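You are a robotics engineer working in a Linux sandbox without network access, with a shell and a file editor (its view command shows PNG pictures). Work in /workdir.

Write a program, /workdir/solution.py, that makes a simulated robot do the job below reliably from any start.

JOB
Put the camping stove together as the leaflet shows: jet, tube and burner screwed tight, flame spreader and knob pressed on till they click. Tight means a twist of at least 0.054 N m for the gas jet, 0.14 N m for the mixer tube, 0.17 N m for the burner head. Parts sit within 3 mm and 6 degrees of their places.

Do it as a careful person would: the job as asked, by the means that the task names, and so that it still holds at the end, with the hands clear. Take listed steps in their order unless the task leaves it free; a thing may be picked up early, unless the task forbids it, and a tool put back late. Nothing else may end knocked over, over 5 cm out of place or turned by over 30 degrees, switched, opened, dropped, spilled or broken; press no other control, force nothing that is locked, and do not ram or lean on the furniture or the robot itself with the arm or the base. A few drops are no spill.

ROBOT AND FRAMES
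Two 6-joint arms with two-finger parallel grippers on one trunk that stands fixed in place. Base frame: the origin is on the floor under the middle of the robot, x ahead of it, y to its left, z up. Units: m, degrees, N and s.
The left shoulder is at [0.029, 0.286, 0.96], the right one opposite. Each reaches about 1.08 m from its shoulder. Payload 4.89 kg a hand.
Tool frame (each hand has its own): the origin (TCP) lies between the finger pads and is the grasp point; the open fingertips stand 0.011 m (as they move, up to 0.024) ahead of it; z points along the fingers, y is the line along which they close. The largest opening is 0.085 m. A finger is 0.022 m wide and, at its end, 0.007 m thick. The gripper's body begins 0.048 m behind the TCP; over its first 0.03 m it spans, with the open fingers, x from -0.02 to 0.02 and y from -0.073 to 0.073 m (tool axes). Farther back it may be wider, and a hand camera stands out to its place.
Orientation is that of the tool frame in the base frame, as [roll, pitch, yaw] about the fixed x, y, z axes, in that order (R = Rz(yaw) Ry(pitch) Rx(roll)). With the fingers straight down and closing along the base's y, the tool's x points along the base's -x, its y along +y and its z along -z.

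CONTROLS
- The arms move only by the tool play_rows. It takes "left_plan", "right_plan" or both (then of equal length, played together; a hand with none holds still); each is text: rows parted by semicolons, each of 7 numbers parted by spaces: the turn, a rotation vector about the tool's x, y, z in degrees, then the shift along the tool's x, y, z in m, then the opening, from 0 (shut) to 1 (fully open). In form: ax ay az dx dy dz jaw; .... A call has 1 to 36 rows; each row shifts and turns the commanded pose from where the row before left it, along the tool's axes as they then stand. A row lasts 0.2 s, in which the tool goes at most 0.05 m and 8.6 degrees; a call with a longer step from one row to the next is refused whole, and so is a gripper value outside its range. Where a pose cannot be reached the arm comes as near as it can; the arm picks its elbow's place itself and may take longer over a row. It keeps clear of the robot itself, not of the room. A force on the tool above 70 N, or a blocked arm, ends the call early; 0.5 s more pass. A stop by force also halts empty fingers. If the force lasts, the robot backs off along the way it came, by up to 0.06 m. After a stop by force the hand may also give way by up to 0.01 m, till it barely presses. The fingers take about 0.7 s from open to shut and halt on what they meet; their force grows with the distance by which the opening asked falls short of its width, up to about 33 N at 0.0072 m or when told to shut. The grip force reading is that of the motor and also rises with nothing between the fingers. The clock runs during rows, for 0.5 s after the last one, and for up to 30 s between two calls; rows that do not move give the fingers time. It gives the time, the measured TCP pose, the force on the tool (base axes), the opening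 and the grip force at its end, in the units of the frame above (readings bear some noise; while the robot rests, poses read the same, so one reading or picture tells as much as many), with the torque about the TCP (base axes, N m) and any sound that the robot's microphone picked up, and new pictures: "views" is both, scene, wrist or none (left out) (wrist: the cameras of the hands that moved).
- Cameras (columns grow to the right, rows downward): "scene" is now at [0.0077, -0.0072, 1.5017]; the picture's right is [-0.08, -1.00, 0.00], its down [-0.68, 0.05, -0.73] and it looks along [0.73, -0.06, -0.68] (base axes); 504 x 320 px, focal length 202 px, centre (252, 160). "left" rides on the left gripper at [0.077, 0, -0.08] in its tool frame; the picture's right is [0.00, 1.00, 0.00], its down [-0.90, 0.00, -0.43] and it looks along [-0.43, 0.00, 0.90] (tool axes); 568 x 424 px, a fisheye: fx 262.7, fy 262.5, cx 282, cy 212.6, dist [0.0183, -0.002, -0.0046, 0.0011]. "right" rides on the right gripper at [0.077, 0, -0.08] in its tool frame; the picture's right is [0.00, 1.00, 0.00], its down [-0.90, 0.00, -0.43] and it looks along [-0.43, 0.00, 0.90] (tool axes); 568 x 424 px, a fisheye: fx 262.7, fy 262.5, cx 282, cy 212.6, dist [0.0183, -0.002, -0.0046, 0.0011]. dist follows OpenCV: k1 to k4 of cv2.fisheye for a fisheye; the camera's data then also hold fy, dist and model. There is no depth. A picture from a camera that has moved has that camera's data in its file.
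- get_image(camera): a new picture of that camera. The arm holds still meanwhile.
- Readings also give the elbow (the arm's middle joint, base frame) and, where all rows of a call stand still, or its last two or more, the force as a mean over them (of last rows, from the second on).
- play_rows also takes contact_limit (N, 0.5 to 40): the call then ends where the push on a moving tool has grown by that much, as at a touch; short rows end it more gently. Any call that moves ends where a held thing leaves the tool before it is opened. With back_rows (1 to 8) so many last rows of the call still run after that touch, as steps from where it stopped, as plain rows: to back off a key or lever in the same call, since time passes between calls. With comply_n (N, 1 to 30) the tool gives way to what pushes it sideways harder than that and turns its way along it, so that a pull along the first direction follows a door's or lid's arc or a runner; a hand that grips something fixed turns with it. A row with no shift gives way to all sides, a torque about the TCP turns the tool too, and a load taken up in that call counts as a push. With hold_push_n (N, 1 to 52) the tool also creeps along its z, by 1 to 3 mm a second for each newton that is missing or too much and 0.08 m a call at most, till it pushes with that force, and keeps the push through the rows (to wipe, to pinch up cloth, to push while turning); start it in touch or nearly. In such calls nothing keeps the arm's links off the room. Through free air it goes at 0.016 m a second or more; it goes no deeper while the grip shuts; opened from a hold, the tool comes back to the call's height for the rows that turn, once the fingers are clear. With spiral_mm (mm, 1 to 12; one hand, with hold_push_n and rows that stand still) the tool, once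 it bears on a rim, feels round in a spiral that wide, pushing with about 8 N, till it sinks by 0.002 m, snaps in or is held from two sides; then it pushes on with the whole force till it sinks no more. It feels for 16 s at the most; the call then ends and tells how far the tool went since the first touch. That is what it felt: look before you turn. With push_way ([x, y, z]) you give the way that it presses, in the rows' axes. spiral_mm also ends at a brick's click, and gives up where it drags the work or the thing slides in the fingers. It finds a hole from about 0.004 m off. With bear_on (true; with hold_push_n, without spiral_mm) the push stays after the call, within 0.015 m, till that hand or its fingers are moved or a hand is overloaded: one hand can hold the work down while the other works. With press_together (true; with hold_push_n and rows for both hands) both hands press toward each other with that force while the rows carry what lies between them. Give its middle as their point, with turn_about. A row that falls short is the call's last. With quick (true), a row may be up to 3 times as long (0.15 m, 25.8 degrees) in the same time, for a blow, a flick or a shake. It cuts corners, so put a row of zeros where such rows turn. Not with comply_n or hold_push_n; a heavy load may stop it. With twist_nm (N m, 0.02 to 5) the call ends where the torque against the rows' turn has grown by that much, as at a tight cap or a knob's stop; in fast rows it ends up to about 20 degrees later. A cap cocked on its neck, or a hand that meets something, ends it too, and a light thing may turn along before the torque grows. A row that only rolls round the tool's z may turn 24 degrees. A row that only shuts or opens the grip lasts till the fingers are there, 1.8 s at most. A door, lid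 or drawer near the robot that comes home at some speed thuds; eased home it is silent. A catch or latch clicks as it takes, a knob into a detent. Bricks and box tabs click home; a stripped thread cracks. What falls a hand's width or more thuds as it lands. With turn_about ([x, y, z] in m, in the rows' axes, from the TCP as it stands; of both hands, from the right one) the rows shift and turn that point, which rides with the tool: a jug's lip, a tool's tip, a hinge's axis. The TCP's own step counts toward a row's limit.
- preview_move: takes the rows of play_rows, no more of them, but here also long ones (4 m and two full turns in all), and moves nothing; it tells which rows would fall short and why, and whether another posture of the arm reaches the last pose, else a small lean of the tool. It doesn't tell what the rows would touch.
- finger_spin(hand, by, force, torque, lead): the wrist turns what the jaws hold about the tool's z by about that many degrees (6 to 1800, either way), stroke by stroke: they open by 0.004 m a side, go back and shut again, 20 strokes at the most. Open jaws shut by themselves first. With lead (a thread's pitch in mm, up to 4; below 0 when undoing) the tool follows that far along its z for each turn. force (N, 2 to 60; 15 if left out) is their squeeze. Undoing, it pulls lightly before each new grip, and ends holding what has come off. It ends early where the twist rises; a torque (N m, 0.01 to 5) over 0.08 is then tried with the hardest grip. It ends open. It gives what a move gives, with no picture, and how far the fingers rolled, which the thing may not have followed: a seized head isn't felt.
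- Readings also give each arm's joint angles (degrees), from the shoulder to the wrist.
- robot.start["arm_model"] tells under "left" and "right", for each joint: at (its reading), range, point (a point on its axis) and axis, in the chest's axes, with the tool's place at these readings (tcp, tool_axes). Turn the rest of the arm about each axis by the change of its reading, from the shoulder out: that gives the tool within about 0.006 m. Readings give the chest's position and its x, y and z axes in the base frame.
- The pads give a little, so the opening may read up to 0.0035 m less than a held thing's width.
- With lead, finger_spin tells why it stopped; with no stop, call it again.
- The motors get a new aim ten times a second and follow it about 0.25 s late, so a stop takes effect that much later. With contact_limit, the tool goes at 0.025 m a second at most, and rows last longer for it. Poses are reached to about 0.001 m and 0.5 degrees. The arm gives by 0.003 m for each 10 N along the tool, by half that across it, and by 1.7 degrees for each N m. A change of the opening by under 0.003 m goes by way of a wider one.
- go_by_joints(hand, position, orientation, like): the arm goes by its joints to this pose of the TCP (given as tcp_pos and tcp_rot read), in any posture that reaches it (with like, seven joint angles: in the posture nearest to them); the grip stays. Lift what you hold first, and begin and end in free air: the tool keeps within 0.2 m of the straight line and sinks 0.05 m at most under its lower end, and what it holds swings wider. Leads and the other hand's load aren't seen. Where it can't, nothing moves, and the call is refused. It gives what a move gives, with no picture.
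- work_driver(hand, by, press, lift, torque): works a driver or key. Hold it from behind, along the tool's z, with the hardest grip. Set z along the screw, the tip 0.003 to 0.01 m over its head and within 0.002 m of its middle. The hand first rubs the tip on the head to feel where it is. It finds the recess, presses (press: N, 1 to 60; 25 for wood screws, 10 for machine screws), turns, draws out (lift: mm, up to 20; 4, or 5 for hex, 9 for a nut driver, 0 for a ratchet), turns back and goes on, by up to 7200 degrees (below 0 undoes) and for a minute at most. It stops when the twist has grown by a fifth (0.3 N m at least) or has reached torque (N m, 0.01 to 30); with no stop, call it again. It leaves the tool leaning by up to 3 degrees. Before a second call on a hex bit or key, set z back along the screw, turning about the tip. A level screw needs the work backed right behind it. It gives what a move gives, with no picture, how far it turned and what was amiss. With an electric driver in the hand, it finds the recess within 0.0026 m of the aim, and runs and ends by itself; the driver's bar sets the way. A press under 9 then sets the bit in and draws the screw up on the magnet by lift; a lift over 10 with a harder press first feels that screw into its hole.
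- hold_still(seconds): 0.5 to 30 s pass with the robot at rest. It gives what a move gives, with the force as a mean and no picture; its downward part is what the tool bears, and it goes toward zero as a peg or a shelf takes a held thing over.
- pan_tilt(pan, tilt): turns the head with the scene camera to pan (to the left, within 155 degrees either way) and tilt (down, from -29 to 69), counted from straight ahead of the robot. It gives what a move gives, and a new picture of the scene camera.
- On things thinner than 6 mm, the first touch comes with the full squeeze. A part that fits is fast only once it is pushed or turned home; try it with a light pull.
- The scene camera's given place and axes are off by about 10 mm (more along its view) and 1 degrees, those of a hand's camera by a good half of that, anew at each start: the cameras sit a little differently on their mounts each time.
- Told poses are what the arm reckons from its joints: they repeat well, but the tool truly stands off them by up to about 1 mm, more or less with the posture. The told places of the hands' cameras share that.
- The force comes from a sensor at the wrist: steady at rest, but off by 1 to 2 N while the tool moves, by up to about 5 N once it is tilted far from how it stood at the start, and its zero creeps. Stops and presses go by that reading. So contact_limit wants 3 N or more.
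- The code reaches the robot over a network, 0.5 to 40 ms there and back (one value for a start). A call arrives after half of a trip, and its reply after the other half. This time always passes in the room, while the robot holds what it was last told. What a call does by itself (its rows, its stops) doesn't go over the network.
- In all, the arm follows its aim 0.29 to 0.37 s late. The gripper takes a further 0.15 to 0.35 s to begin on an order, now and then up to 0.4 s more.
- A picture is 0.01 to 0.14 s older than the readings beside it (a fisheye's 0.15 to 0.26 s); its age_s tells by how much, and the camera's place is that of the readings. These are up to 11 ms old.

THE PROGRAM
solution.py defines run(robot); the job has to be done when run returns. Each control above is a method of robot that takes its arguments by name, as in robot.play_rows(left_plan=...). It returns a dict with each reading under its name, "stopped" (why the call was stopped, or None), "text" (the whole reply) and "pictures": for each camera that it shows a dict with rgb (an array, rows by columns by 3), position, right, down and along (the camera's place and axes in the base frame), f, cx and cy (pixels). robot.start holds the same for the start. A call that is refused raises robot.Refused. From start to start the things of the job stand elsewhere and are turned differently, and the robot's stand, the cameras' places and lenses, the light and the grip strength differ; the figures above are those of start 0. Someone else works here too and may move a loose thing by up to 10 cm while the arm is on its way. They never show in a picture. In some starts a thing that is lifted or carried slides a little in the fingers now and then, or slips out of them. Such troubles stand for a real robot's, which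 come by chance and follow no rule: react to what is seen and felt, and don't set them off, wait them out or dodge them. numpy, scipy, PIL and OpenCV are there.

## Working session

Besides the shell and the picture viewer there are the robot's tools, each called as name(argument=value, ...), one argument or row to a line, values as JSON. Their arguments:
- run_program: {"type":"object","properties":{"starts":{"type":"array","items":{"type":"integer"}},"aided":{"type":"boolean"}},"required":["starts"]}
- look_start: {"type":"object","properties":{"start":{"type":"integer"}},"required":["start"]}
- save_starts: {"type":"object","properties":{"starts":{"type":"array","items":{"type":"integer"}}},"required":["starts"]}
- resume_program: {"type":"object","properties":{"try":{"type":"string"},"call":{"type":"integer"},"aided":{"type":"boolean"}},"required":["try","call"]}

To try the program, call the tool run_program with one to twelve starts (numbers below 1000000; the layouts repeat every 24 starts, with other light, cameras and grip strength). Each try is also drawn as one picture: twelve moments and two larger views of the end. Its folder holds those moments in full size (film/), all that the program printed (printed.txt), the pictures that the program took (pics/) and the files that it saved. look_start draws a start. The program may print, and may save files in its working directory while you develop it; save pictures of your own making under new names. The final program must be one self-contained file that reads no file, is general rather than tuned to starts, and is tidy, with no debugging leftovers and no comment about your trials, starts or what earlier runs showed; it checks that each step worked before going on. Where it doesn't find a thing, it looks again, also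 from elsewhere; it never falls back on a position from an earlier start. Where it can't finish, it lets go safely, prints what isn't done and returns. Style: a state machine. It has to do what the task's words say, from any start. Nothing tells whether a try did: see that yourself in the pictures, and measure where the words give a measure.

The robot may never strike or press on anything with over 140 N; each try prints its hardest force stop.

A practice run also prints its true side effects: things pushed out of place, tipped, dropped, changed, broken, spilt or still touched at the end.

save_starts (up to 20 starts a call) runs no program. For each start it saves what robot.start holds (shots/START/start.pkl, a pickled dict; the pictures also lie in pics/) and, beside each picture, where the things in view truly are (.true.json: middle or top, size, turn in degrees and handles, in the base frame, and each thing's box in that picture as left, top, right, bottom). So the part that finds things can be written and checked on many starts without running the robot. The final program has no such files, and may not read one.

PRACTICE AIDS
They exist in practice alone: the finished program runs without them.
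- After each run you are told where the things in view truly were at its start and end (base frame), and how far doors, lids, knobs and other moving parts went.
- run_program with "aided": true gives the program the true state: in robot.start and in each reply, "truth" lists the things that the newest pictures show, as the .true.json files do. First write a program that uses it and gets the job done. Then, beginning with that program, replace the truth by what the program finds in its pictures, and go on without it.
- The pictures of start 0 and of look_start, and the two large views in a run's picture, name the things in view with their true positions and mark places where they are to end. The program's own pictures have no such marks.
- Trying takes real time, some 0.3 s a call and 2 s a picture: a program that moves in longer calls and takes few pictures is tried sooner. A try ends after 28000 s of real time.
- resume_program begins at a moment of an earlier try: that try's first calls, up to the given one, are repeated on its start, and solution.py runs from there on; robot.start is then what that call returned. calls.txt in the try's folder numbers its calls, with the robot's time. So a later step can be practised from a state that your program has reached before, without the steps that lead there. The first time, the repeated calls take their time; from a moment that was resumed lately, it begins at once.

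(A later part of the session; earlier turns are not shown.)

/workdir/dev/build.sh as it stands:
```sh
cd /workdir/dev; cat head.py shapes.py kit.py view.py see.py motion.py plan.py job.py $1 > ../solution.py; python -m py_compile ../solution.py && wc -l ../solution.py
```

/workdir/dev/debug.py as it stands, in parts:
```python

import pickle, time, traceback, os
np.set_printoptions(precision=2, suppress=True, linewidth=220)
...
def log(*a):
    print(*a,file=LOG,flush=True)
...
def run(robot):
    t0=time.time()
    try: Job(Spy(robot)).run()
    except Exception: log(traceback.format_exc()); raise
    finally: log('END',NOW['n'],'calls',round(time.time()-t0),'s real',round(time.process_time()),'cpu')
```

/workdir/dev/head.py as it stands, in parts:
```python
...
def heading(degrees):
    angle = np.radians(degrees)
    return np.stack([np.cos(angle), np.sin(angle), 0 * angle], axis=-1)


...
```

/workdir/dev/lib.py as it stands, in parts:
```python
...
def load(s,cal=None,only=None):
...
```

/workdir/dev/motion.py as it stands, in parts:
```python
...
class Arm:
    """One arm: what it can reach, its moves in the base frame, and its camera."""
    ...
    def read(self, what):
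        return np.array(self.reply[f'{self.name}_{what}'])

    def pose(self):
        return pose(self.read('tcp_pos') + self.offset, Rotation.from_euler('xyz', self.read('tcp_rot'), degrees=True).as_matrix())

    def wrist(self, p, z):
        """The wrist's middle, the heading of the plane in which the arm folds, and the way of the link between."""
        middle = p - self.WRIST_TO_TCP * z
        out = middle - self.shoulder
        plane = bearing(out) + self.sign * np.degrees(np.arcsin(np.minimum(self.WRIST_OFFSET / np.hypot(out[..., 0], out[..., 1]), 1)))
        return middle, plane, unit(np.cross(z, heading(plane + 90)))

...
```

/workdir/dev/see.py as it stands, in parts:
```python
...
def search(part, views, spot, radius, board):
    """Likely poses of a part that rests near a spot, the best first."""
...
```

```bash
cd /workdir; awk '/^@screw/{f=1} /^@check/{f=0} f' runs/019_start19/log.txt | grep -E 'hold=(9|1[0-9])|torque|strokes' | sed -E 's/p=.* F=/F=/' | cut -c1-120; grep -E 'heard' runs/019_start19/log.txt | cut -c1-200
```

```text
  strokes ('left', 0, -150, np.int64(300), np.float64(0.0246))
  #162 L 361.8 n36 twis=0.055 hold=4 F=-0.3,-0.1,-0.5 Tz=-0.06 w=0.0119 stopped in row 26 (left hand): the torque grew b
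  #163 L 363.1 n3 hold=9.5 F=-3.0,1.4,11.4 Tz=0.07 w=0.0119  
  #164 L 364.3 n3 hold=9.5 F=-2.8,0.9,9.5 Tz=0.07 w=0.0119  
  #165 L 365.6 n3 hold=9.5 F=-2.0,0.9,8.0 Tz=0.1 w=0.0119  
  #166 L 366.8 n3 hold=9.5 F=-2.9,1.0,9.8 Tz=0.1 w=0.0119  
  #167 L 368.1 n3 hold=9.5 F=-2.8,0.9,9.9 Tz=0.26 w=0.0119  
  strokes ('left', 0, -150, np.int64(300), np.float64(0.034))
  #243 L 533.2 n36 twis=0.08 hold=4 F=0.0,-0.1,0.3 Tz=-0.04 w=0.0211 stopped in row 21 (left hand): the torque grew by t
  #244 L 534.5 n3 hold=15.5 F=-3.9,1.8,15.5 Tz=0.07 w=0.0218  
  #245 L 535.7 n3 hold=15.5 F=-2.9,0.9,14.5 Tz=0.11 w=0.0218  
  #246 L 537.0 n3 hold=15.5 F=-3.6,1.7,15.9 Tz=0.15 w=0.0218  
  #247 L 538.4 n3 hold=15.5 F=-4.5,1.9,15.3 Tz=0.08 w=0.0218  
  #248 L 539.7 n3 hold=15.5 F=-1.4,1.5,14.8 Tz=0.17 w=0.0218  
  #249 L 540.9 n3 hold=15.5 F=-1.1,1.3,15.0 Tz=0.23 w=0.0218  
  strokes ('left', 0, -150, np.int64(300), np.float64(0.049))
  #400 L 854.9 n36 twis=0.08 hold=4 F=0.3,-0.1,1.0 Tz=-0.05 w=0.0367 stopped in row 23 (left hand): the torque grew by t
  #401 L 856.1 n3 hold=18 F=-3.2,1.1,17.6 Tz=0.08 w=0.0367  
  #402 L 857.4 n3 hold=18 F=-3.4,1.6,18.9 Tz=0.09 w=0.0367  
  #403 L 858.6 n3 hold=18 F=-3.5,1.7,19.3 Tz=0.12 w=0.0367  
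  #404 L 859.9 n3 hold=18 F=-3.5,1.6,19.2 Tz=0.12 w=0.0367  
  #405 L 861.1 n3 hold=18 F=-4.2,1.8,18.9 Tz=0.17 w=0.0367  
  #406 L 862.4 n3 hold=18 F=-3.3,1.3,17.5 Tz=0.16 w=0.0367  
  #407 L 863.6 n3 hold=18 F=-3.2,1.3,17.8 Tz=0.19 w=0.0367  
  #408 L 864.9 n3 hold=18 F=-2.6,1.0,17.6 Tz=0.2 w=0.0367  
  #409 L 866.2 n3 hold=18 F=-3.0,1.4,17.8 Tz=0.21 w=0.0367  
  #410 L 867.4 n3 hold=18 F=-2.9,0.9,17.6 Tz=0.22 w=0.0367  
  #411 L 868.7 n3 hold=18 F=-4.2,1.2,17.5 Tz=0.23 w=0.0367  
  #412 L 869.9 n3 hold=18 F=-3.2,1.3,18.2 Tz=0.3 w=0.0367  
  #446 R 937.7 n4 cont=5 p=0.8285,0.0007,0.8708 r=-179.8,0.1,-160.7 F=0.1,-0.2,1.2 Tz=0.0 w=0.0296 stopped in row 4 (right hand): TOUCH heard: snap
  #476 R 996.1 n4 cont=5 p=0.7513,0.0019,0.8027 r=180.0,0.2,-160.6 F=1.1,-1.1,1.7 Tz=0.01 w=0.0255 stopped in row 4 (right hand): TOUCH heard: snap
```

```bash
cd /workdir/dev; python - <<'E'
s=open('debug.py').read()
s=s.replace("import pickle, time, traceback, os","import pickle, time, traceback, os, resource")
s=s.replace("round(time.process_time()),'cpu')","round(time.process_time()),'cpu',resource.getrusage(0).ru_maxrss//1024,'MB')")
open('debug.py','w').write(s)
open('sum.py','w').write('''import sys,glob,re
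# one line per run with notable events; usage: sum.py RUN [starts]
for d in sorted(glob.glob(f'/workdir/runs/{int(sys.argv[1]):03d}_start*')):
    if sys.argv[2:] and d.split('start')[1] not in sys.argv[2:]: continue
    out=[]; part=''; low=0; n=''
    for l in open(d+'/log.txt'):
        l=l.rstrip()
        if l.startswith('@'):
            w=l.split(); n=w[1]; p=w[-2] if len(w)>3 else ''
            if low>1: out.append(f'{part}:{low}pecks')
            low=0; part=p
            if w[0] in('@set_down','@press'): out.append(f'{w[0]}{n}:{p}')
        elif 'LOWER' in l: low+=1
        elif l.startswith('TROUBLE'): out.append(f'\\n    {n} {l[8:110]}')
        elif l.startswith(('END','REFUSED','Traceback')) or 'Error' in l: out.append(l[:200])
        elif l.startswith('  plan') and 'rough' not in l and (m:=re.search(r' c([0-9.]+) tilt (\\S+)',l)) and float(m[1])>3: out.append(f'{part}:c{m[1]},t{m[2]}')
        elif 'still False' in l: out.append(f'{part}:{n}{l[7:18]}')
        elif 'thud' in l or 'crack' in l: out.append(f'{part}:{l.split()[0]}'+('THUD' if 'thud' in l else 'CRACK'))
        elif l.startswith('  cpu') and int(l.split()[1])>45: out.append(part+l[1:])
    print(d.split('/')[-1],' '.join(out))
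''')
E
sh build.sh debug.py; python sum.py 19; free -m
```

```text
1730 ../solution.py
019_start19 collar:3pecks END 590 calls 1256 s real 94 cpu
               total        used        free      shared  buff/cache   available
Mem:            3984         299        3729          13         159        3684
Swap:              0           0           0
```

run_program(
  starts=[0,1,3,7,11,16],
  aided=true,
)

```text
start 0: the program ran to its end; ended at 1291 s after 646 calls; force stops 0; side effects: none; picture: runs/020_start0/film.png
truly, at the start (base frame, m): pot support middle [0.882, -0.211, 0.805], turned 180.0 degrees; pot support middle [0.882, -0.263, 0.805], turned 180.0 degrees; pot support middle [0.882, -0.315, 0.805], turned 180.0 degrees; priming dish middle [0.793, 0.156, 0.753], turned 67.0 degrees; wick ring middle [0.67, -0.133, 0.745], turned 20.0 degrees; air collar middle [0.69, 0.171, 0.747], turned 141.0 degrees; wind guard middle [0.9, 0.025, 0.76], turned -90.0 degrees; gas jet middle [0.963, 0.158, 0.749], turned 46.0 degrees; mixer tube middle [0.908, 0.096, 0.774], turned -161.0 degrees; burner head middle [0.704, -0.329, 0.766], turned -50.0 degrees; flame spreader middle [0.794, -0.411, 0.751], turned -36.0 degrees; valve knob middle [0.942, -0.36, 0.754], turned -176.0 degrees; stove base middle [0.824, -0.1, 0.77], turned -90.0 degrees
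truly, at the end (base frame, m): pot support middle [0.808, -0.138, 0.816], turned -120.0 degrees; pot support middle [0.878, -0.101, 0.816], turned 0.0 degrees; pot support middle [0.811, -0.058, 0.816], turned 120.0 degrees; priming dish middle [0.833, -0.099, 0.771], turned -30.0 degrees; wick ring middle [0.833, -0.099, 0.774], turned 15.0 degrees; air collar middle [0.832, -0.099, 0.791], turned 61.0 degrees; wind guard middle [0.832, -0.099, 0.822], turned -111.0 degrees; mixer tube middle [0.832, -0.099, 0.804], turned -178.0 degrees; burner head middle [0.832, -0.099, 0.83], turned -63.0 degrees; flame spreader middle [0.832, -0.099, 0.847], turned -13.0 degrees; valve knob middle [0.754, -0.099, 0.783], turned -66.0 degrees
The stove is put together.

start 1: the program ran to its end; ended at 1277 s after 630 calls; force stops 0; side effects: none; picture: runs/020_start1/film.png
truly, at the start (base frame, m): pot support middle [0.882, -0.213, 0.805], turned 180.0 degrees; pot support middle [0.882, -0.265, 0.805], turned 180.0 degrees; priming dish middle [0.685, -0.106, 0.752], turned 0.0 degrees; wick ring middle [0.681, 0.072, 0.751], turned -178.0 degrees; air collar middle [0.858, 0.21, 0.753], turned -164.0 degrees; wind guard middle [0.917, 0.131, 0.76], turned -160.0 degrees; gas jet middle [0.711, 0.239, 0.749], turned 54.0 degrees; mixer tube middle [0.679, 0.0, 0.763], turned 34.0 degrees; burner head middle [0.783, -0.169, 0.766], turned -143.0 degrees; flame spreader middle [0.733, -0.261, 0.762], turned -12.0 degrees; valve knob middle [0.681, -0.216, 0.749], turned -116.0 degrees
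truly, at the end (base frame, m): pot support middle [0.875, -0.051, 0.816], turned -2.0 degrees; pot support middle [0.804, -0.09, 0.816], turned -122.0 degrees; pot support middle [0.807, -0.011, 0.816], turned 118.0 degrees; priming dish middle [0.829, -0.052, 0.771], turned 20.0 degrees; wick ring middle [0.829, -0.052, 0.774], turned -160.0 degrees; air collar middle [0.829, -0.051, 0.791], turned 75.0 degrees; wind guard middle [0.829, -0.052, 0.822], turned 174.0 degrees; mixer tube middle [0.829, -0.051, 0.804], turned 36.0 degrees; burner head middle [0.829, -0.051, 0.83], turned -172.0 degrees; flame spreader middle [0.829, -0.051, 0.847], turned -1.0 degrees; valve knob middle [0.751, -0.049, 0.783], turned -105.0 degrees; door middle [0.2, -0.722, 0.999], turned to 0.0 degrees (shut 0.0, open 100.0)
truly, parts that move: door turns from 0 (shut) to 100 (open) degrees: 0 at the start, 0 to 0 on the way, 0 at the end
The stove is put together.

start 3: the program ran to its end; ended at 934 s after 452 calls; force stops 0; side effects: none; picture: runs/020_start3/film.png
truly, at the start (base frame, m): pot support middle [0.932, -0.061, 0.805], turned 180.0 degrees; pot support middle [0.932, -0.113, 0.805], turned 180.0 degrees; pot support middle [0.932, -0.165, 0.805], turned 180.0 degrees; priming dish middle [0.734, 0.003, 0.752], turned -94.0 degrees; wick ring middle [0.733, 0.238, 0.751], turned -48.0 degrees; air collar middle [0.718, 0.117, 0.747], turned 11.0 degrees; wind guard middle [0.937, 0.353, 0.749], turned 166.0 degrees; gas jet middle [0.784, 0.275, 0.76], turned -175.0 degrees; mixer tube middle [0.987, 0.101, 0.774], turned -9.0 degrees; burner head middle [0.796, -0.226, 0.757], turned -120.0 degrees; flame spreader middle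 [0.946, -0.233, 0.751], turned -57.0 degrees; valve knob middle [0.871, -0.087, 0.76], turned 13.0 degrees
truly, at the end (base frame, m): pot support middle [0.932, -0.062, 0.805], turned 180.0 degrees; pot support middle [0.932, -0.114, 0.805], turned 180.0 degrees; pot support middle [0.932, -0.166, 0.805], turned 180.0 degrees; priming dish middle [0.881, 0.049, 0.771], turned -103.0 degrees; wick ring middle [0.881, 0.049, 0.774], turned -65.0 degrees; air collar middle [0.88, 0.05, 0.791], turned 3.0 degrees; wind guard middle [0.88, 0.049, 0.822], turned 146.0 degrees; gas jet middle [0.88, 0.049, 0.792], turned 159.0 degrees; mixer tube middle [0.88, 0.049, 0.804], turned -9.0 degrees; burner head middle [0.796, -0.226, 0.757], turned -120.0 degrees; valve knob middle [0.871, -0.087, 0.76], turned 13.0 degrees; door middle [0.25, -0.622, 0.999], turned to 0.0 degrees (shut 0.0, open 100.0)
truly, parts that move: door turns from 0 (shut) to 100 (open) degrees: 0 at the start, 0 to 0 on the way, 0 at the end
pick: right arm: stopped in row 3 (right hand): the arm was blocked (forearm on something outside); the commanded pose is now the measured one
pick: right arm: stopped in row 13 (right hand): the arm was blocked (forearm on something outside); the commanded pose is now the measured one
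survey: right arm: stopped in row 4 (right hand): the arm was blocked; the commanded pose is now the measured one
survey: right arm: stopped in row 4 (right hand): the arm was blocked; the commanded pose is now the measured one
survey: right arm: stopped in row 4 (right hand): the arm was blocked; the commanded pose is now the measured one
pick: right arm: stopped in row 13 (right hand): the arm was blocked (forearm on something outside); the commanded pose is now the measured one
survey: right arm: stopped in row 5 (right hand): the arm was blocked; the commanded pose is now the measured one
Not done: burner head, flame spreader, valve knob, pot support, pot support, pot support

start 7: the program ran to its end; ended at 1387 s after 693 calls; force stops 0; side effects: none; picture: runs/020_start7/film.png
truly, at the start (base frame, m): pot support middle [0.882, -0.161, 0.805], turned 180.0 degrees; pot support middle [0.882, -0.213, 0.805], turned 180.0 degrees; pot support middle [0.882, -0.265, 0.805], turned 180.0 degrees; priming dish middle [0.821, 0.287, 0.744], turned -158.0 degrees; wick ring middle [0.93, 0.068, 0.756], turned -135.0 degrees; air collar middle [0.672, 0.096, 0.747], turned -101.0 degrees; wind guard middle [0.892, 0.173, 0.76], turned -52.0 degrees; gas jet middle [0.799, 0.244, 0.746], turned 50.0 degrees; mixer tube middle [0.862, 0.089, 0.774], turned 135.0 degrees; burner head middle [0.755, 0.089, 0.766], turned -41.0 degrees; flame spreader middle [0.7, -0.041, 0.762], turned 55.0 degrees; valve knob middle [0.854, -0.357, 0.749], turned -8.0 degrees; stove base middle [0.824, -0.05, 0.77], turned -90.0 degrees
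truly, at the end (base frame, m): pot support middle [0.884, -0.161, 0.805], turned 180.0 degrees; pot support middle [0.884, -0.213, 0.805], turned 180.0 degrees; pot support middle [0.884, -0.265, 0.805], turned 180.0 degrees; priming dish middle [0.846, -0.044, 0.771], turned 172.0 degrees; wick ring middle [0.846, -0.044, 0.774], turned -146.0 degrees; air collar middle [0.837, -0.053, 0.795], turned -70.0 degrees; wind guard middle [0.839, -0.052, 0.816], turned -74.0 degrees; gas jet middle [0.846, -0.043, 0.792], turned -164.0 degrees; mixer tube middle [0.769, -0.091, 0.762], turned -47.0 degrees; burner head middle [0.837, -0.053, 0.825], turned -58.0 degrees; flame spreader middle [0.702, -0.04, 0.762], turned 55.0 degrees; door middle [0.2, -0.722, 0.999], turned to 0.0 degrees (shut 0.0, open 100.0)
truly, parts that move: door turns from 0 (shut) to 100 (open) degrees: 0 at the start, 0 to 0 on the way, 0 at the end
inspect: the priming dish is no longer where it was
inspect: the mixer tube is no longer where it was
check: the stove is not where it was
choose: the burner head is not to be seen
choose: the burner head is not to be seen
inspect: the burner head is no longer where it was
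choose: the burner head is not to be seen
choose: the burner head is not to be seen
choose: the burner head is not to be seen
Not done: burner head, flame spreader, valve knob, pot support, pot support, pot support

start 11: the program ran to its end; ended at 1349 s after 675 calls; force stops 0; side effects: none; picture: runs/020_start11/film.png
truly, at the start (base frame, m): pot support middle [0.882, -0.211, 0.805], turned 180.0 degrees; pot support middle [0.882, -0.263, 0.805], turned 180.0 degrees; pot support middle [0.882, -0.315, 0.805], turned 180.0 degrees; priming dish middle [0.721, 0.027, 0.755], turned 136.0 degrees; wick ring middle [0.675, -0.123, 0.745], turned 138.0 degrees; air collar middle [0.834, 0.067, 0.758], turned 0.0 degrees; wind guard middle [0.9, 0.025, 0.76], turned -90.0 degrees; gas jet middle [0.748, 0.181, 0.749], turned 30.0 degrees; mixer tube middle [0.846, 0.183, 0.763], turned -51.0 degrees; burner head middle [0.804, -0.214, 0.766], turned 26.0 degrees; flame spreader middle [0.811, -0.393, 0.751], turned 154.0 degrees; valve knob middle [0.721, -0.344, 0.76], turned 107.0 degrees; stove base middle [0.824, -0.1, 0.77], turned -90.0 degrees; stove kit board middle [0.825, -0.1, 0.754], turned -90.0 degrees
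truly, at the end (base frame, m): pot support middle [0.811, -0.14, 0.816], turned -120.0 degrees; pot support middle [0.879, -0.1, 0.816], turned 0.0 degrees; pot support middle [0.812, -0.059, 0.816], turned 120.0 degrees; priming dish middle [0.833, -0.1, 0.771], turned 118.0 degrees; wick ring middle [0.833, -0.1, 0.774], turned 148.0 degrees; air collar middle [0.834, -0.099, 0.791], turned -40.0 degrees; wind guard middle [0.833, -0.099, 0.822], turned -95.0 degrees; mixer tube middle [0.833, -0.099, 0.804], turned -76.0 degrees; burner head middle [0.833, -0.099, 0.83], turned 4.0 degrees; flame spreader middle [0.833, -0.099, 0.847], turned 168.0 degrees; valve knob middle [0.755, -0.1, 0.783], turned 118.0 degrees
insert: right arm: stopped in row 9 (right hand): the held thing left the tool; the commanded pose is now the measured one
The stove is put together.

start 16: the program ran to its end; ended at 1252 s after 592 calls; force stops 0; side effects: none; picture: runs/020_start16/film.png
truly, at the start (base frame, m): pot support middle [0.882, -0.111, 0.805], turned 180.0 degrees; pot support middle [0.882, -0.163, 0.805], turned 180.0 degrees; pot support middle [0.882, -0.215, 0.805], turned 180.0 degrees; priming dish middle [0.844, 0.352, 0.744], turned 51.0 degrees; wick ring middle [0.704, -0.009, 0.756], turned 119.0 degrees; air collar middle [0.83, -0.101, 0.758], turned 79.0 degrees; wind guard middle [0.728, 0.289, 0.749], turned 8.0 degrees; gas jet middle [0.681, 0.038, 0.749], turned -44.0 degrees; mixer tube middle [0.931, 0.156, 0.774], turned -132.0 degrees; burner head middle [0.858, -0.269, 0.755], turned 92.0 degrees; flame spreader middle [0.737, -0.274, 0.751], turned -52.0 degrees; valve knob middle [0.948, -0.157, 0.76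], turned -143.0 degrees
truly, at the end (base frame, m): pot support middle [0.874, -0.006, 0.816], turned -6.0 degrees; pot support middle [0.801, -0.036, 0.816], turned -126.0 degrees; pot support middle [0.81, 0.041, 0.816], turned 113.0 degrees; priming dish middle [0.829, -0.001, 0.771], turned 18.0 degrees; wick ring middle [0.829, 0.0, 0.774], turned 115.0 degrees; air collar middle [0.829, 0.0, 0.791], turned 80.0 degrees; wind guard middle [0.829, 0.0, 0.822], turned -66.0 degrees; mixer tube middle [0.829, 0.0, 0.804], turned -142.0 degrees; burner head middle [0.829, 0.0, 0.83], turned 34.0 degrees; flame spreader middle [0.829, 0.0, 0.847], turned -85.0 degrees; valve knob middle [0.752, 0.009, 0.783], turned 65.0 degrees; door middle [0.2, -0.672, 0.999], turned to 0.0 degrees (shut 0.0, open 100.0)
truly, parts that move: door turns from 0 (shut) to 100 (open) degrees: 0 at the start, 0 to 0 on the way, 0 at the end
The stove is put together.
```

```bash
cd /workdir/dev; python sum.py 20; awk '/^@choose.*burner/{f=1} f' ../runs/020_start3/log.txt | cut -c1-200 | head -50
```

```text
020_start0 jet:6pecks END 646 calls 1688 s real 101 cpu 568 MB
020_start1 jet:6pecks collar:3pecks END 630 calls 1572 s real 103 cpu 572 MB
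020_start11 jet:7pecks 
    #358 insert right arm: stopped in row 9 (right hand): the held thing left the tool; the commanded pose is n END 675 calls 1715 s real 109 cpu 563 MB
020_start16 knob:c3.1,t4/4 END 592 calls 1663 s real 111 cpu 572 MB
020_start3 head:c3.1,t46/24 
    #344 pick right arm: stopped in row 3 (right hand): the arm was blocked (forearm on something outside); the 
    #390 pick right arm: stopped in row 13 (right hand): the arm was blocked (forearm on something outside); th 
    #394 survey right arm: stopped in row 4 (right hand): the arm was blocked; the commanded pose is now the me 
    #398 survey right arm: stopped in row 4 (right hand): the arm was blocked; the commanded pose is now the me 
    #402 survey right arm: stopped in row 4 (right hand): the arm was blocked; the commanded pose is now the me head:c3.1,t53/16 
    #443 pick right arm: stopped in row 13 (right hand): the arm was blocked (forearm on something outside); th 
    #447 survey right arm: stopped in row 5 (right hand): the arm was blocked; the commanded pose is now the me END 452 calls 1206 s real 99 cpu 568 MB
020_start7 dish:#39 False -0.0 
    #41 inspect the priming dish is no longer where it was jet:c7.2,t58/32 
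    #229 inspect the mixer tube is no longer where it was tube:4pecks collar:2pecks 
    #477 check the stove is not where it was 
    #517 choose the burner head is not to be seen 
    #550 choose the burner head is not to be seen 
    #583 inspect the burner head is no longer where it was 
    #623 choose the burner head is not to be seen 
    #656 choose the burner head is not to be seen 
    #689 choose the burner head is not to be seen END 693 calls 1572 s real 182 cpu 575 MB
@choose #336 burner head left
  plan rough right c3.3 tilt 53/16 roll 65/2 open 49/49 held [ 6.34  0.   39.31] to 0
  #337 L 712.6 n23  p=0.5196,0.45,1.0016 r=179.9,0.2,-159.5 F=0.3,-0.3,-0.6 Tz=0.01 w=0.0851  
@inspect #337 burner head right
  #338 R 717.0 n18  p=0.7948,-0.2266,0.8234 r=180.0,0.2,64.7 F=-0.3,0.3,-0.3 Tz=0.0 w=0.0851  
  #339 R 718.5 n4  p=0.7948,-0.2267,0.8234 r=180.0,0.2,64.7 F=-0.4,-0.2,-0.2 Tz=-0.01 w=0.0851  
  #341 R 721.1 n9  p=0.7956,-0.2266,0.824 r=-180.0,-0.1,-175.5 F=-0.6,0.5,-0.6 Tz=-0.01 w=0.0851  
  #343 R 723.6 n9  p=0.7957,-0.2266,0.8239 r=179.9,0.0,-55.5 F=-0.2,0.2,-0.6 Tz=0.0 w=0.0851  
  refit True [ 795.86 -226.06  755.42] tilt 70 score 0.80 ([0.796, -0.226, 0.757], 67)
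  plan right c3.1 tilt 46/24 roll 67/2 open 49/49 held [12.35 -0.   38.22] to 0
@pick #344 burner head right
  #345 R 733.4 n33  p=0.7951,-0.2461,0.8033 r=175.5,-45.4,98.9 F=-0.1,0.8,0.6 Tz=-0.01 w=0.0491  the right forearm leant on something, up to 17 N
  still True 0.95 shown 1.00
  #347 R 734.8 n3  p=0.7952,-0.2463,0.7978 r=175.1,-45.2,99.5 F=0.1,0.7,0.9 Tz=0.01 w=0.0491  the right forearm leant on something, up to 41 N | hardest press of base, trunk or arm so far: 35 N
  #348 R 736.1 n3  p=0.795,-0.2465,0.7965 r=175.1,-45.2,99.6 F=0.1,0.3,0.9 Tz=-0.01 w=0.0491  the right forearm leant on something, up to 52 N | hardest press of base, trunk or arm so far: 50 N
  #349 R 737.3 n3  p=0.7948,-0.2466,0.7962 r=175.1,-45.2,99.7 F=0.5,0.6,1.2 Tz=0.04 w=0.0491  the right forearm leant on something, up to 58 N | hardest press of base, trunk or arm so far: 58 N
  #350 R 739.2 n3  p=0.7954,-0.2353,0.795 r=175.2,-45.2,99.7 F=0.8,-0.2,0.4 Tz=0.07 w=0.0491 stopped in row 3 (right hand): the arm was blocked (forearm on something outside) the right forearm leant o
TROUBLE pick right arm: stopped in row 3 (right hand): the arm was blocked (forearm on something outside); the commanded pose is now the measured one
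@recover #350 burner head right
  #351 R 740.1 n1  p=0.7954,-0.2347,0.7961 r=175.2,-45.2,99.7 F=0.3,0.8,0.6 Tz=0.03 w=0.0491  hardest press of base, trunk or arm so far: 73 N | stops so far: 1
  #352 R 741.2 n1  p=0.7954,-0.2347,0.7961 r=175.2,-45.2,99.7 F=0.2,0.6,0.6 Tz=0.03 w=0.0572  hardest press of base, trunk or arm so far: 73 N | stops so far: 1
  #353 R 742.6 n4  p=0.7932,-0.2351,0.8311 r=175.2,-45.2,99.7 F=0.0,1.0,-0.1 Tz=-0.01 w=0.0572  hardest press of base, trunk or arm so far: 73 N | stops so far: 1
@survey #353 burner head right
  #354 R 747.1 n18  p=0.5207,-0.4504,1.0 r=180.0,0.1,159.3 F=0.1,0.6,-0.4 Tz=0.0 w=0.0851  hardest press of base, trunk or arm so far: 73 N | stops so far: 1
  #355 L 751.5 n18  p=0.6797,0.2994,0.9469 r=-179.7,0.0,-59.0 F=0.1,-0.1,-0.1 Tz=0.01 w=0.0851  hardest press of base, trunk or arm so far: 73 N | stops so far: 1
  #356 L 753.0 n4  p=0.6797,0.2995,0.9469 r=-179.7,0.0,-59.0 F=-0.1,0.2,0.1 Tz=0.01 w=0.0851  hardest press of base, trunk or arm so far: 73 N | stops so far: 1
  #358 L 755.5 n9  p=0.6799,0.2992,0.947 r=-180.0,0.1,-178.9 F=0.3,-0.1,0.0 Tz=0.02 w=0.0851  hardest press of base, trunk or arm so far: 73 N | stops so far: 1
  #360 L 758.1 n9  p=0.6799,0.2991,0.9471 r=-180.0,-0.1,61.4 F=0.0,0.0,-0.4 Tz=0.01 w=0.0851  hardest press of base, trunk or arm so far: 73 N | stops so far: 1
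  #362 L 761.5 n13  p=0.6795,0.0903,0.9448 r=179.9,0.0,43.1 F=-0.3,-0.3,0.1 Tz=0.01 w=0.0851  hardest press of base, trunk or arm so far: 73 N | stops so far: 1
  #363 L 763.0 n4  p=0.6794,0.0904,0.9448 r=179.9,0.0,43.1 F=-0.4,-0.1,0.2 Tz=0.01 w=0.0851  hardest press of base, trunk or arm so far: 73 N | stops so far: 1
  #365 L 765.5 n9  p=0.6795,0.0905,0.9449 r=179.7,0.0,162.8 F=0.1,-0.2,-0.7 Tz=0.0 w=0.0851  hardest press of base, trunk or arm so far: 73 N | stops so far: 1
  #367 L 768.1 n9  p=0.6794,0.0904,0.9449 r=-180.0,-0.1,-77.0 F=0.1,0.2,-0.3 Tz=0.01 w=0.0851  hardest press of base, trunk or arm so far: 73 N | stops so far: 1
  #369 L 772.8 n19  p=0.5199,0.4502,1.0 r=179.8,0.3,-159.5 F=-0.2,-0.6,-0.2 Tz=0.0 w=0.0851  hardest press of base, trunk or arm so far: 73 N | stops so far: 1
  #370 R 779.4 n29  p=0.6798,-0.3605,0.9444 r=180.0,0.0,-66.9 F=-0.9,0.0,0.0 Tz=0.0 w=0.0851  hardest press of base, trunk or arm so far: 73 N | stops so far: 1
  #371 R 780.8 n4  p=0.6797,-0.3605,0.9444 r=180.0,0.0,-66.9 F=-0.9,0.1,-0.1 Tz=0.0 w=0.0851  hardest press of base, trunk or arm so far: 73 N | stops so far: 1
  #373 R 783.4 n9  p=0.6797,-0.3605,0.9445 r=-179.8,0.0,173.2 F=-0.8,0.2,-0.2 Tz=0.0 w=0.0851  hardest press of base, trunk or arm so far: 73 N | stops so far: 1
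  #375 R 786.0 n9  p=0.6796,-0.3603,0.9447 r=179.9,0.0,53.1 F=-0.4,0.3,-0.4 Tz=-0.01 w=0.0851  hardest press of base, trunk or arm so far: 73 N | stops so far: 1
  #377 R 789.4 n13  p=0.6799,-0.1505,0.9447 r=-179.8,-0.1,72.2 F=0.0,-0.1,-0.5 Tz=-0.01 w=0.0851  hardest press of base, trunk or arm so far: 73 N | stops so far: 1
  #378 R 790.9 n4  p=0.6799,-0.1506,0.9447 r=-179.8,-0.1,72.2 F=0.0,0.2,-0.9 Tz=0.0 w=0.0851  hardest press of base, trunk or arm so far: 73 N | stops so far: 1
  #380 R 793.4 n9  p=0.6799,-0.1506,0.9448 r=-179.9,-0.1,-167.9 F=-0.3,-0.1,-0.2 Tz=0.0 w=0.0851  hardest press of base, trunk or arm so far: 73 N | stops so far: 1
  #382 R 796.0 n9  p=0.6799,-0.1507,0.9447 r=179.9,0.0,-48.1 F=-0.6,0.1,-0.3 Tz=0.01 w=0.0851  hardest press of base, trunk or arm so far: 73 N | stops so far: 1
  stove [880.49  48.73 749.86] yaw -0.4 share 0.36 ([0.874, 0.049, 0.77], -90.0)
  found [875.09  49.56 750.57] knob[871 -87 759]t0 head[ 796 -226  755]t68 ader[ 945 -233  750]t0
  cpu 9
@choose #383 burner head right
  plan rough right c2.9 tilt 52/16 roll 66/2 open 49/49 held [ 6.34  0.   39.31] to 0
@inspect #383 burner head right
  #384 R 807.4 n12  p=0.7966,-0.2272,0.826 r=179.9,0.1,-55.5 F=-1.0,0.9,-0.5 Tz=-0.01 w=0.0851  hardest press of base, trunk or arm so far: 73 N | stops so far: 1
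  #385 R 808.9 n4  p=0.7965,-0.2272,0.8261 r=179.9,0.1,-55.5 F=-0.9,0.7,-0.4 Tz=-0.01 w=0.0851  hardest press of base, trunk or arm so far: 73 N | stops so far: 1
  #387 R 811.4 n9  p=0.7963,-0.2273,0.826 r=-180.0,0.1,-175.3 F=-0.7,0.4,-0.3 Tz=-0.01 w=0.0851  hardest press of base, trunk or arm so far: 73 N | stops so far: 1
```

```bash
cd /workdir; grep -E 'survey right arm|blocked' runs/020_start3/log.txt | cut -c1-220 | head; sed -n '345,352p' runs/020_start3/calls.txt | cut -c1-200; ls runs/020_start3/film; python - <<'E'
import pickle
s=pickle.load(open('/workdir/shots/0/start.pkl','rb'))
import numpy as np
np.set_printoptions(precision=4,suppress=True)
for k,v in s['arm_model']['right'].items(): print(k,np.array(v).tolist())
E
```

```text
  #350 R 739.2 n3  p=0.7954,-0.2353,0.795 r=175.2,-45.2,99.7 F=0.8,-0.2,0.4 Tz=0.07 w=0.0491 stopped in row 3 (right hand): the arm was blocked (forearm on something outside) the right forearm leant on something, up to 7
TROUBLE pick right arm: stopped in row 3 (right hand): the arm was blocked (forearm on something outside); the commanded pose is now the measured one
  #391 R 820.7 n17  p=0.7971,-0.2439,0.8074 r=-177.0,-46.0,90.0 F=0.5,1.0,1.4 Tz=0.05 w=0.0491 stopped in row 13 (right hand): the arm was blocked (forearm on something outside) the right forearm leant on something, up t
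TROUBLE pick right arm: stopped in row 13 (right hand): the arm was blocked (forearm on something outside); the commanded pose is now the measured one
  #395 R 825.7 n18  p=0.7861,-0.2501,0.8503 r=179.5,-44.3,95.0 F=0.3,0.8,0.6 Tz=0.03 w=0.0572 stopped in row 4 (right hand): the arm was blocked the right forearm leant on something, up to 24 N | hardest press of base, t
TROUBLE survey right arm: stopped in row 4 (right hand): the arm was blocked; the commanded pose is now the measured one
  #399 R 831.3 n17  p=0.7676,-0.2593,0.8925 r=175.8,-41.7,100.7 F=0.6,0.0,0.2 Tz=0.05 w=0.0652 stopped in row 4 (right hand): the arm was blocked the right forearm leant on something, up to 43 N | hardest press of base, 
TROUBLE survey right arm: stopped in row 4 (right hand): the arm was blocked; the commanded pose is now the measured one
  #403 R 836.9 n16  p=0.7516,-0.2695,0.9322 r=173.0,-39.2,105.6 F=0.2,0.8,-0.1 Tz=0.0 w=0.0733 stopped in row 4 (right hand): the arm was blocked the right forearm leant on something, up to 35 N | hardest press of base, 
TROUBLE survey right arm: stopped in row 4 (right hand): the arm was blocked; the commanded pose is now the measured one
345 733.4 s play_rows
346 733.4 s get_image
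347 734.8 s play_rows
348 736.1 s play_rows
349 737.3 s play_rows
350 739.2 s play_rows
351 740.1 s play_rows
352 741.2 s play_rows
00_0s.png
01_26s.png
02_93s.png
03_128s.png
04_171s.png
05_215s.png
06_303s.png
07_385s.png
08_482s.png
09_606s.png
10_836s.png
11_934s.png
at [-1.68, 1.03, 0.0, 102.85, 103.85, 90.01, -1.64]
range [[-170.0, 170.0], [-95.0, 112.0], [0.0, 0.0], [2.0, 164.0], [-66.0, 273.0], [-170.0, 170.0], [-175.0, 175.0]]
point [[0.06, -0.42, 0.0], [0.0641, -0.2821, 0.0], [0.0641, -0.2821, 0.0], [0.0679, -0.4132, 0.4249], [0.4483, -0.4244, 0.3309], [0.452, -0.2974, 0.3309], [0.5519, -0.3004, 0.2308]]
axis [[0.0, 0.0, 1.0], [0.0293, 0.9996, 0.0], [0.0, 0.0, 0.0], [0.0293, 0.9996, 0.0], [-0.0293, -0.9996, 0.0], [-0.9996, 0.0293, 0.0005], [-0.0005, -0.0002, -1.0]]
slides [False, False, False, False, False, False, False]
tcp [0.5518, -0.3004, 0.0888]
tool_axes [[-1.0, 0.0008, 0.0005], [0.0008, 1.0, -0.0002], [-0.0005, -0.0002, -1.0]]
```

View /workdir/runs/020_start3/film.png

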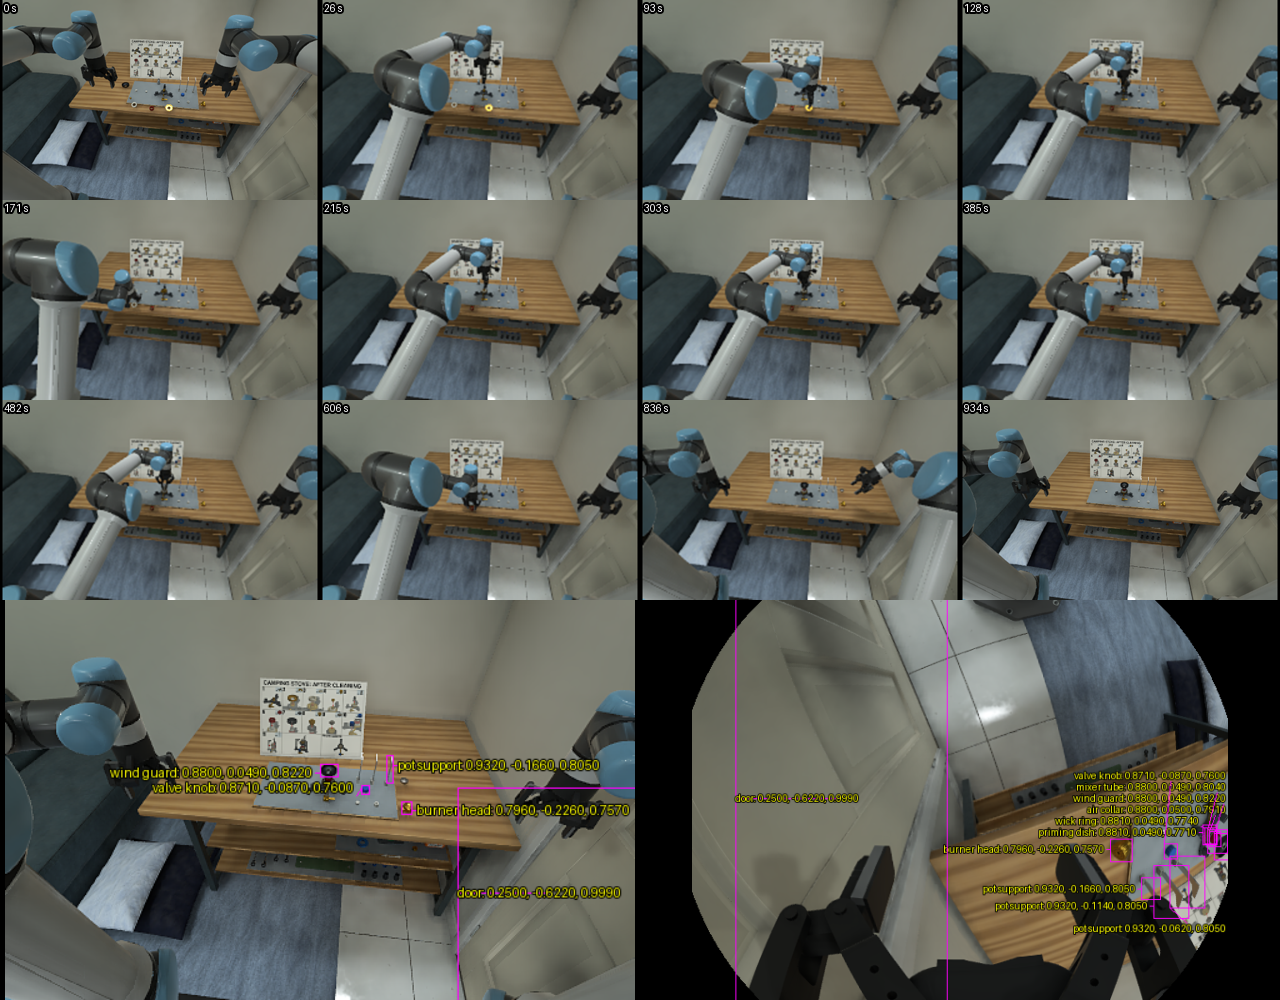

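```bash
cd /workdir/dev; cat > /tmp/w.py <<'E'
from lib import *
import re
class R0: start=pickle.load(open('/workdir/shots/0/start.pkl','rb'))
arm=Arm(R0,'right')
for l in open('/workdir/runs/020_start3/log.txt'):
    m=re.match(r'  #(\d+) R .* p=(\S+) r=(\S+)',l)
    if m and (int(m[1]) in(338,353,354) or 'leant' in l):
        at=pose(np.array(eval(m[2])),Rotation.from_euler('xyz',eval(m[3]),degrees=True).as_matrix())
        middle,plane,link=arm.wrist(at.p,at.axis); knee=middle-arm.WRIST_LINK*link; j=knee+arm.sign*arm.WRIST_OFFSET*heading(plane+90)
        print(m[1],middle*1000,knee*1000,j*1000,re.search(r'up to \d+ N|$',l)[0])
E
python /tmp/w.py; python - <<'E'
import json,glob
for s in (3,19,0):
    for f in glob.glob(f'/workdir/shots/{s}/pics/*.true.json'):
        d=json.load(open(f))
        for t in (d if isinstance(d,list) else d.get('things',[])):
            if t['name'] in('door',) or 'table' in t['name']: print(s,t)
E
```

```text
Traceback (most recent call last):
  File "/tmp/w.py", line 1, in <module>
    from lib import *
ModuleNotFoundError: No module named 'lib'
```

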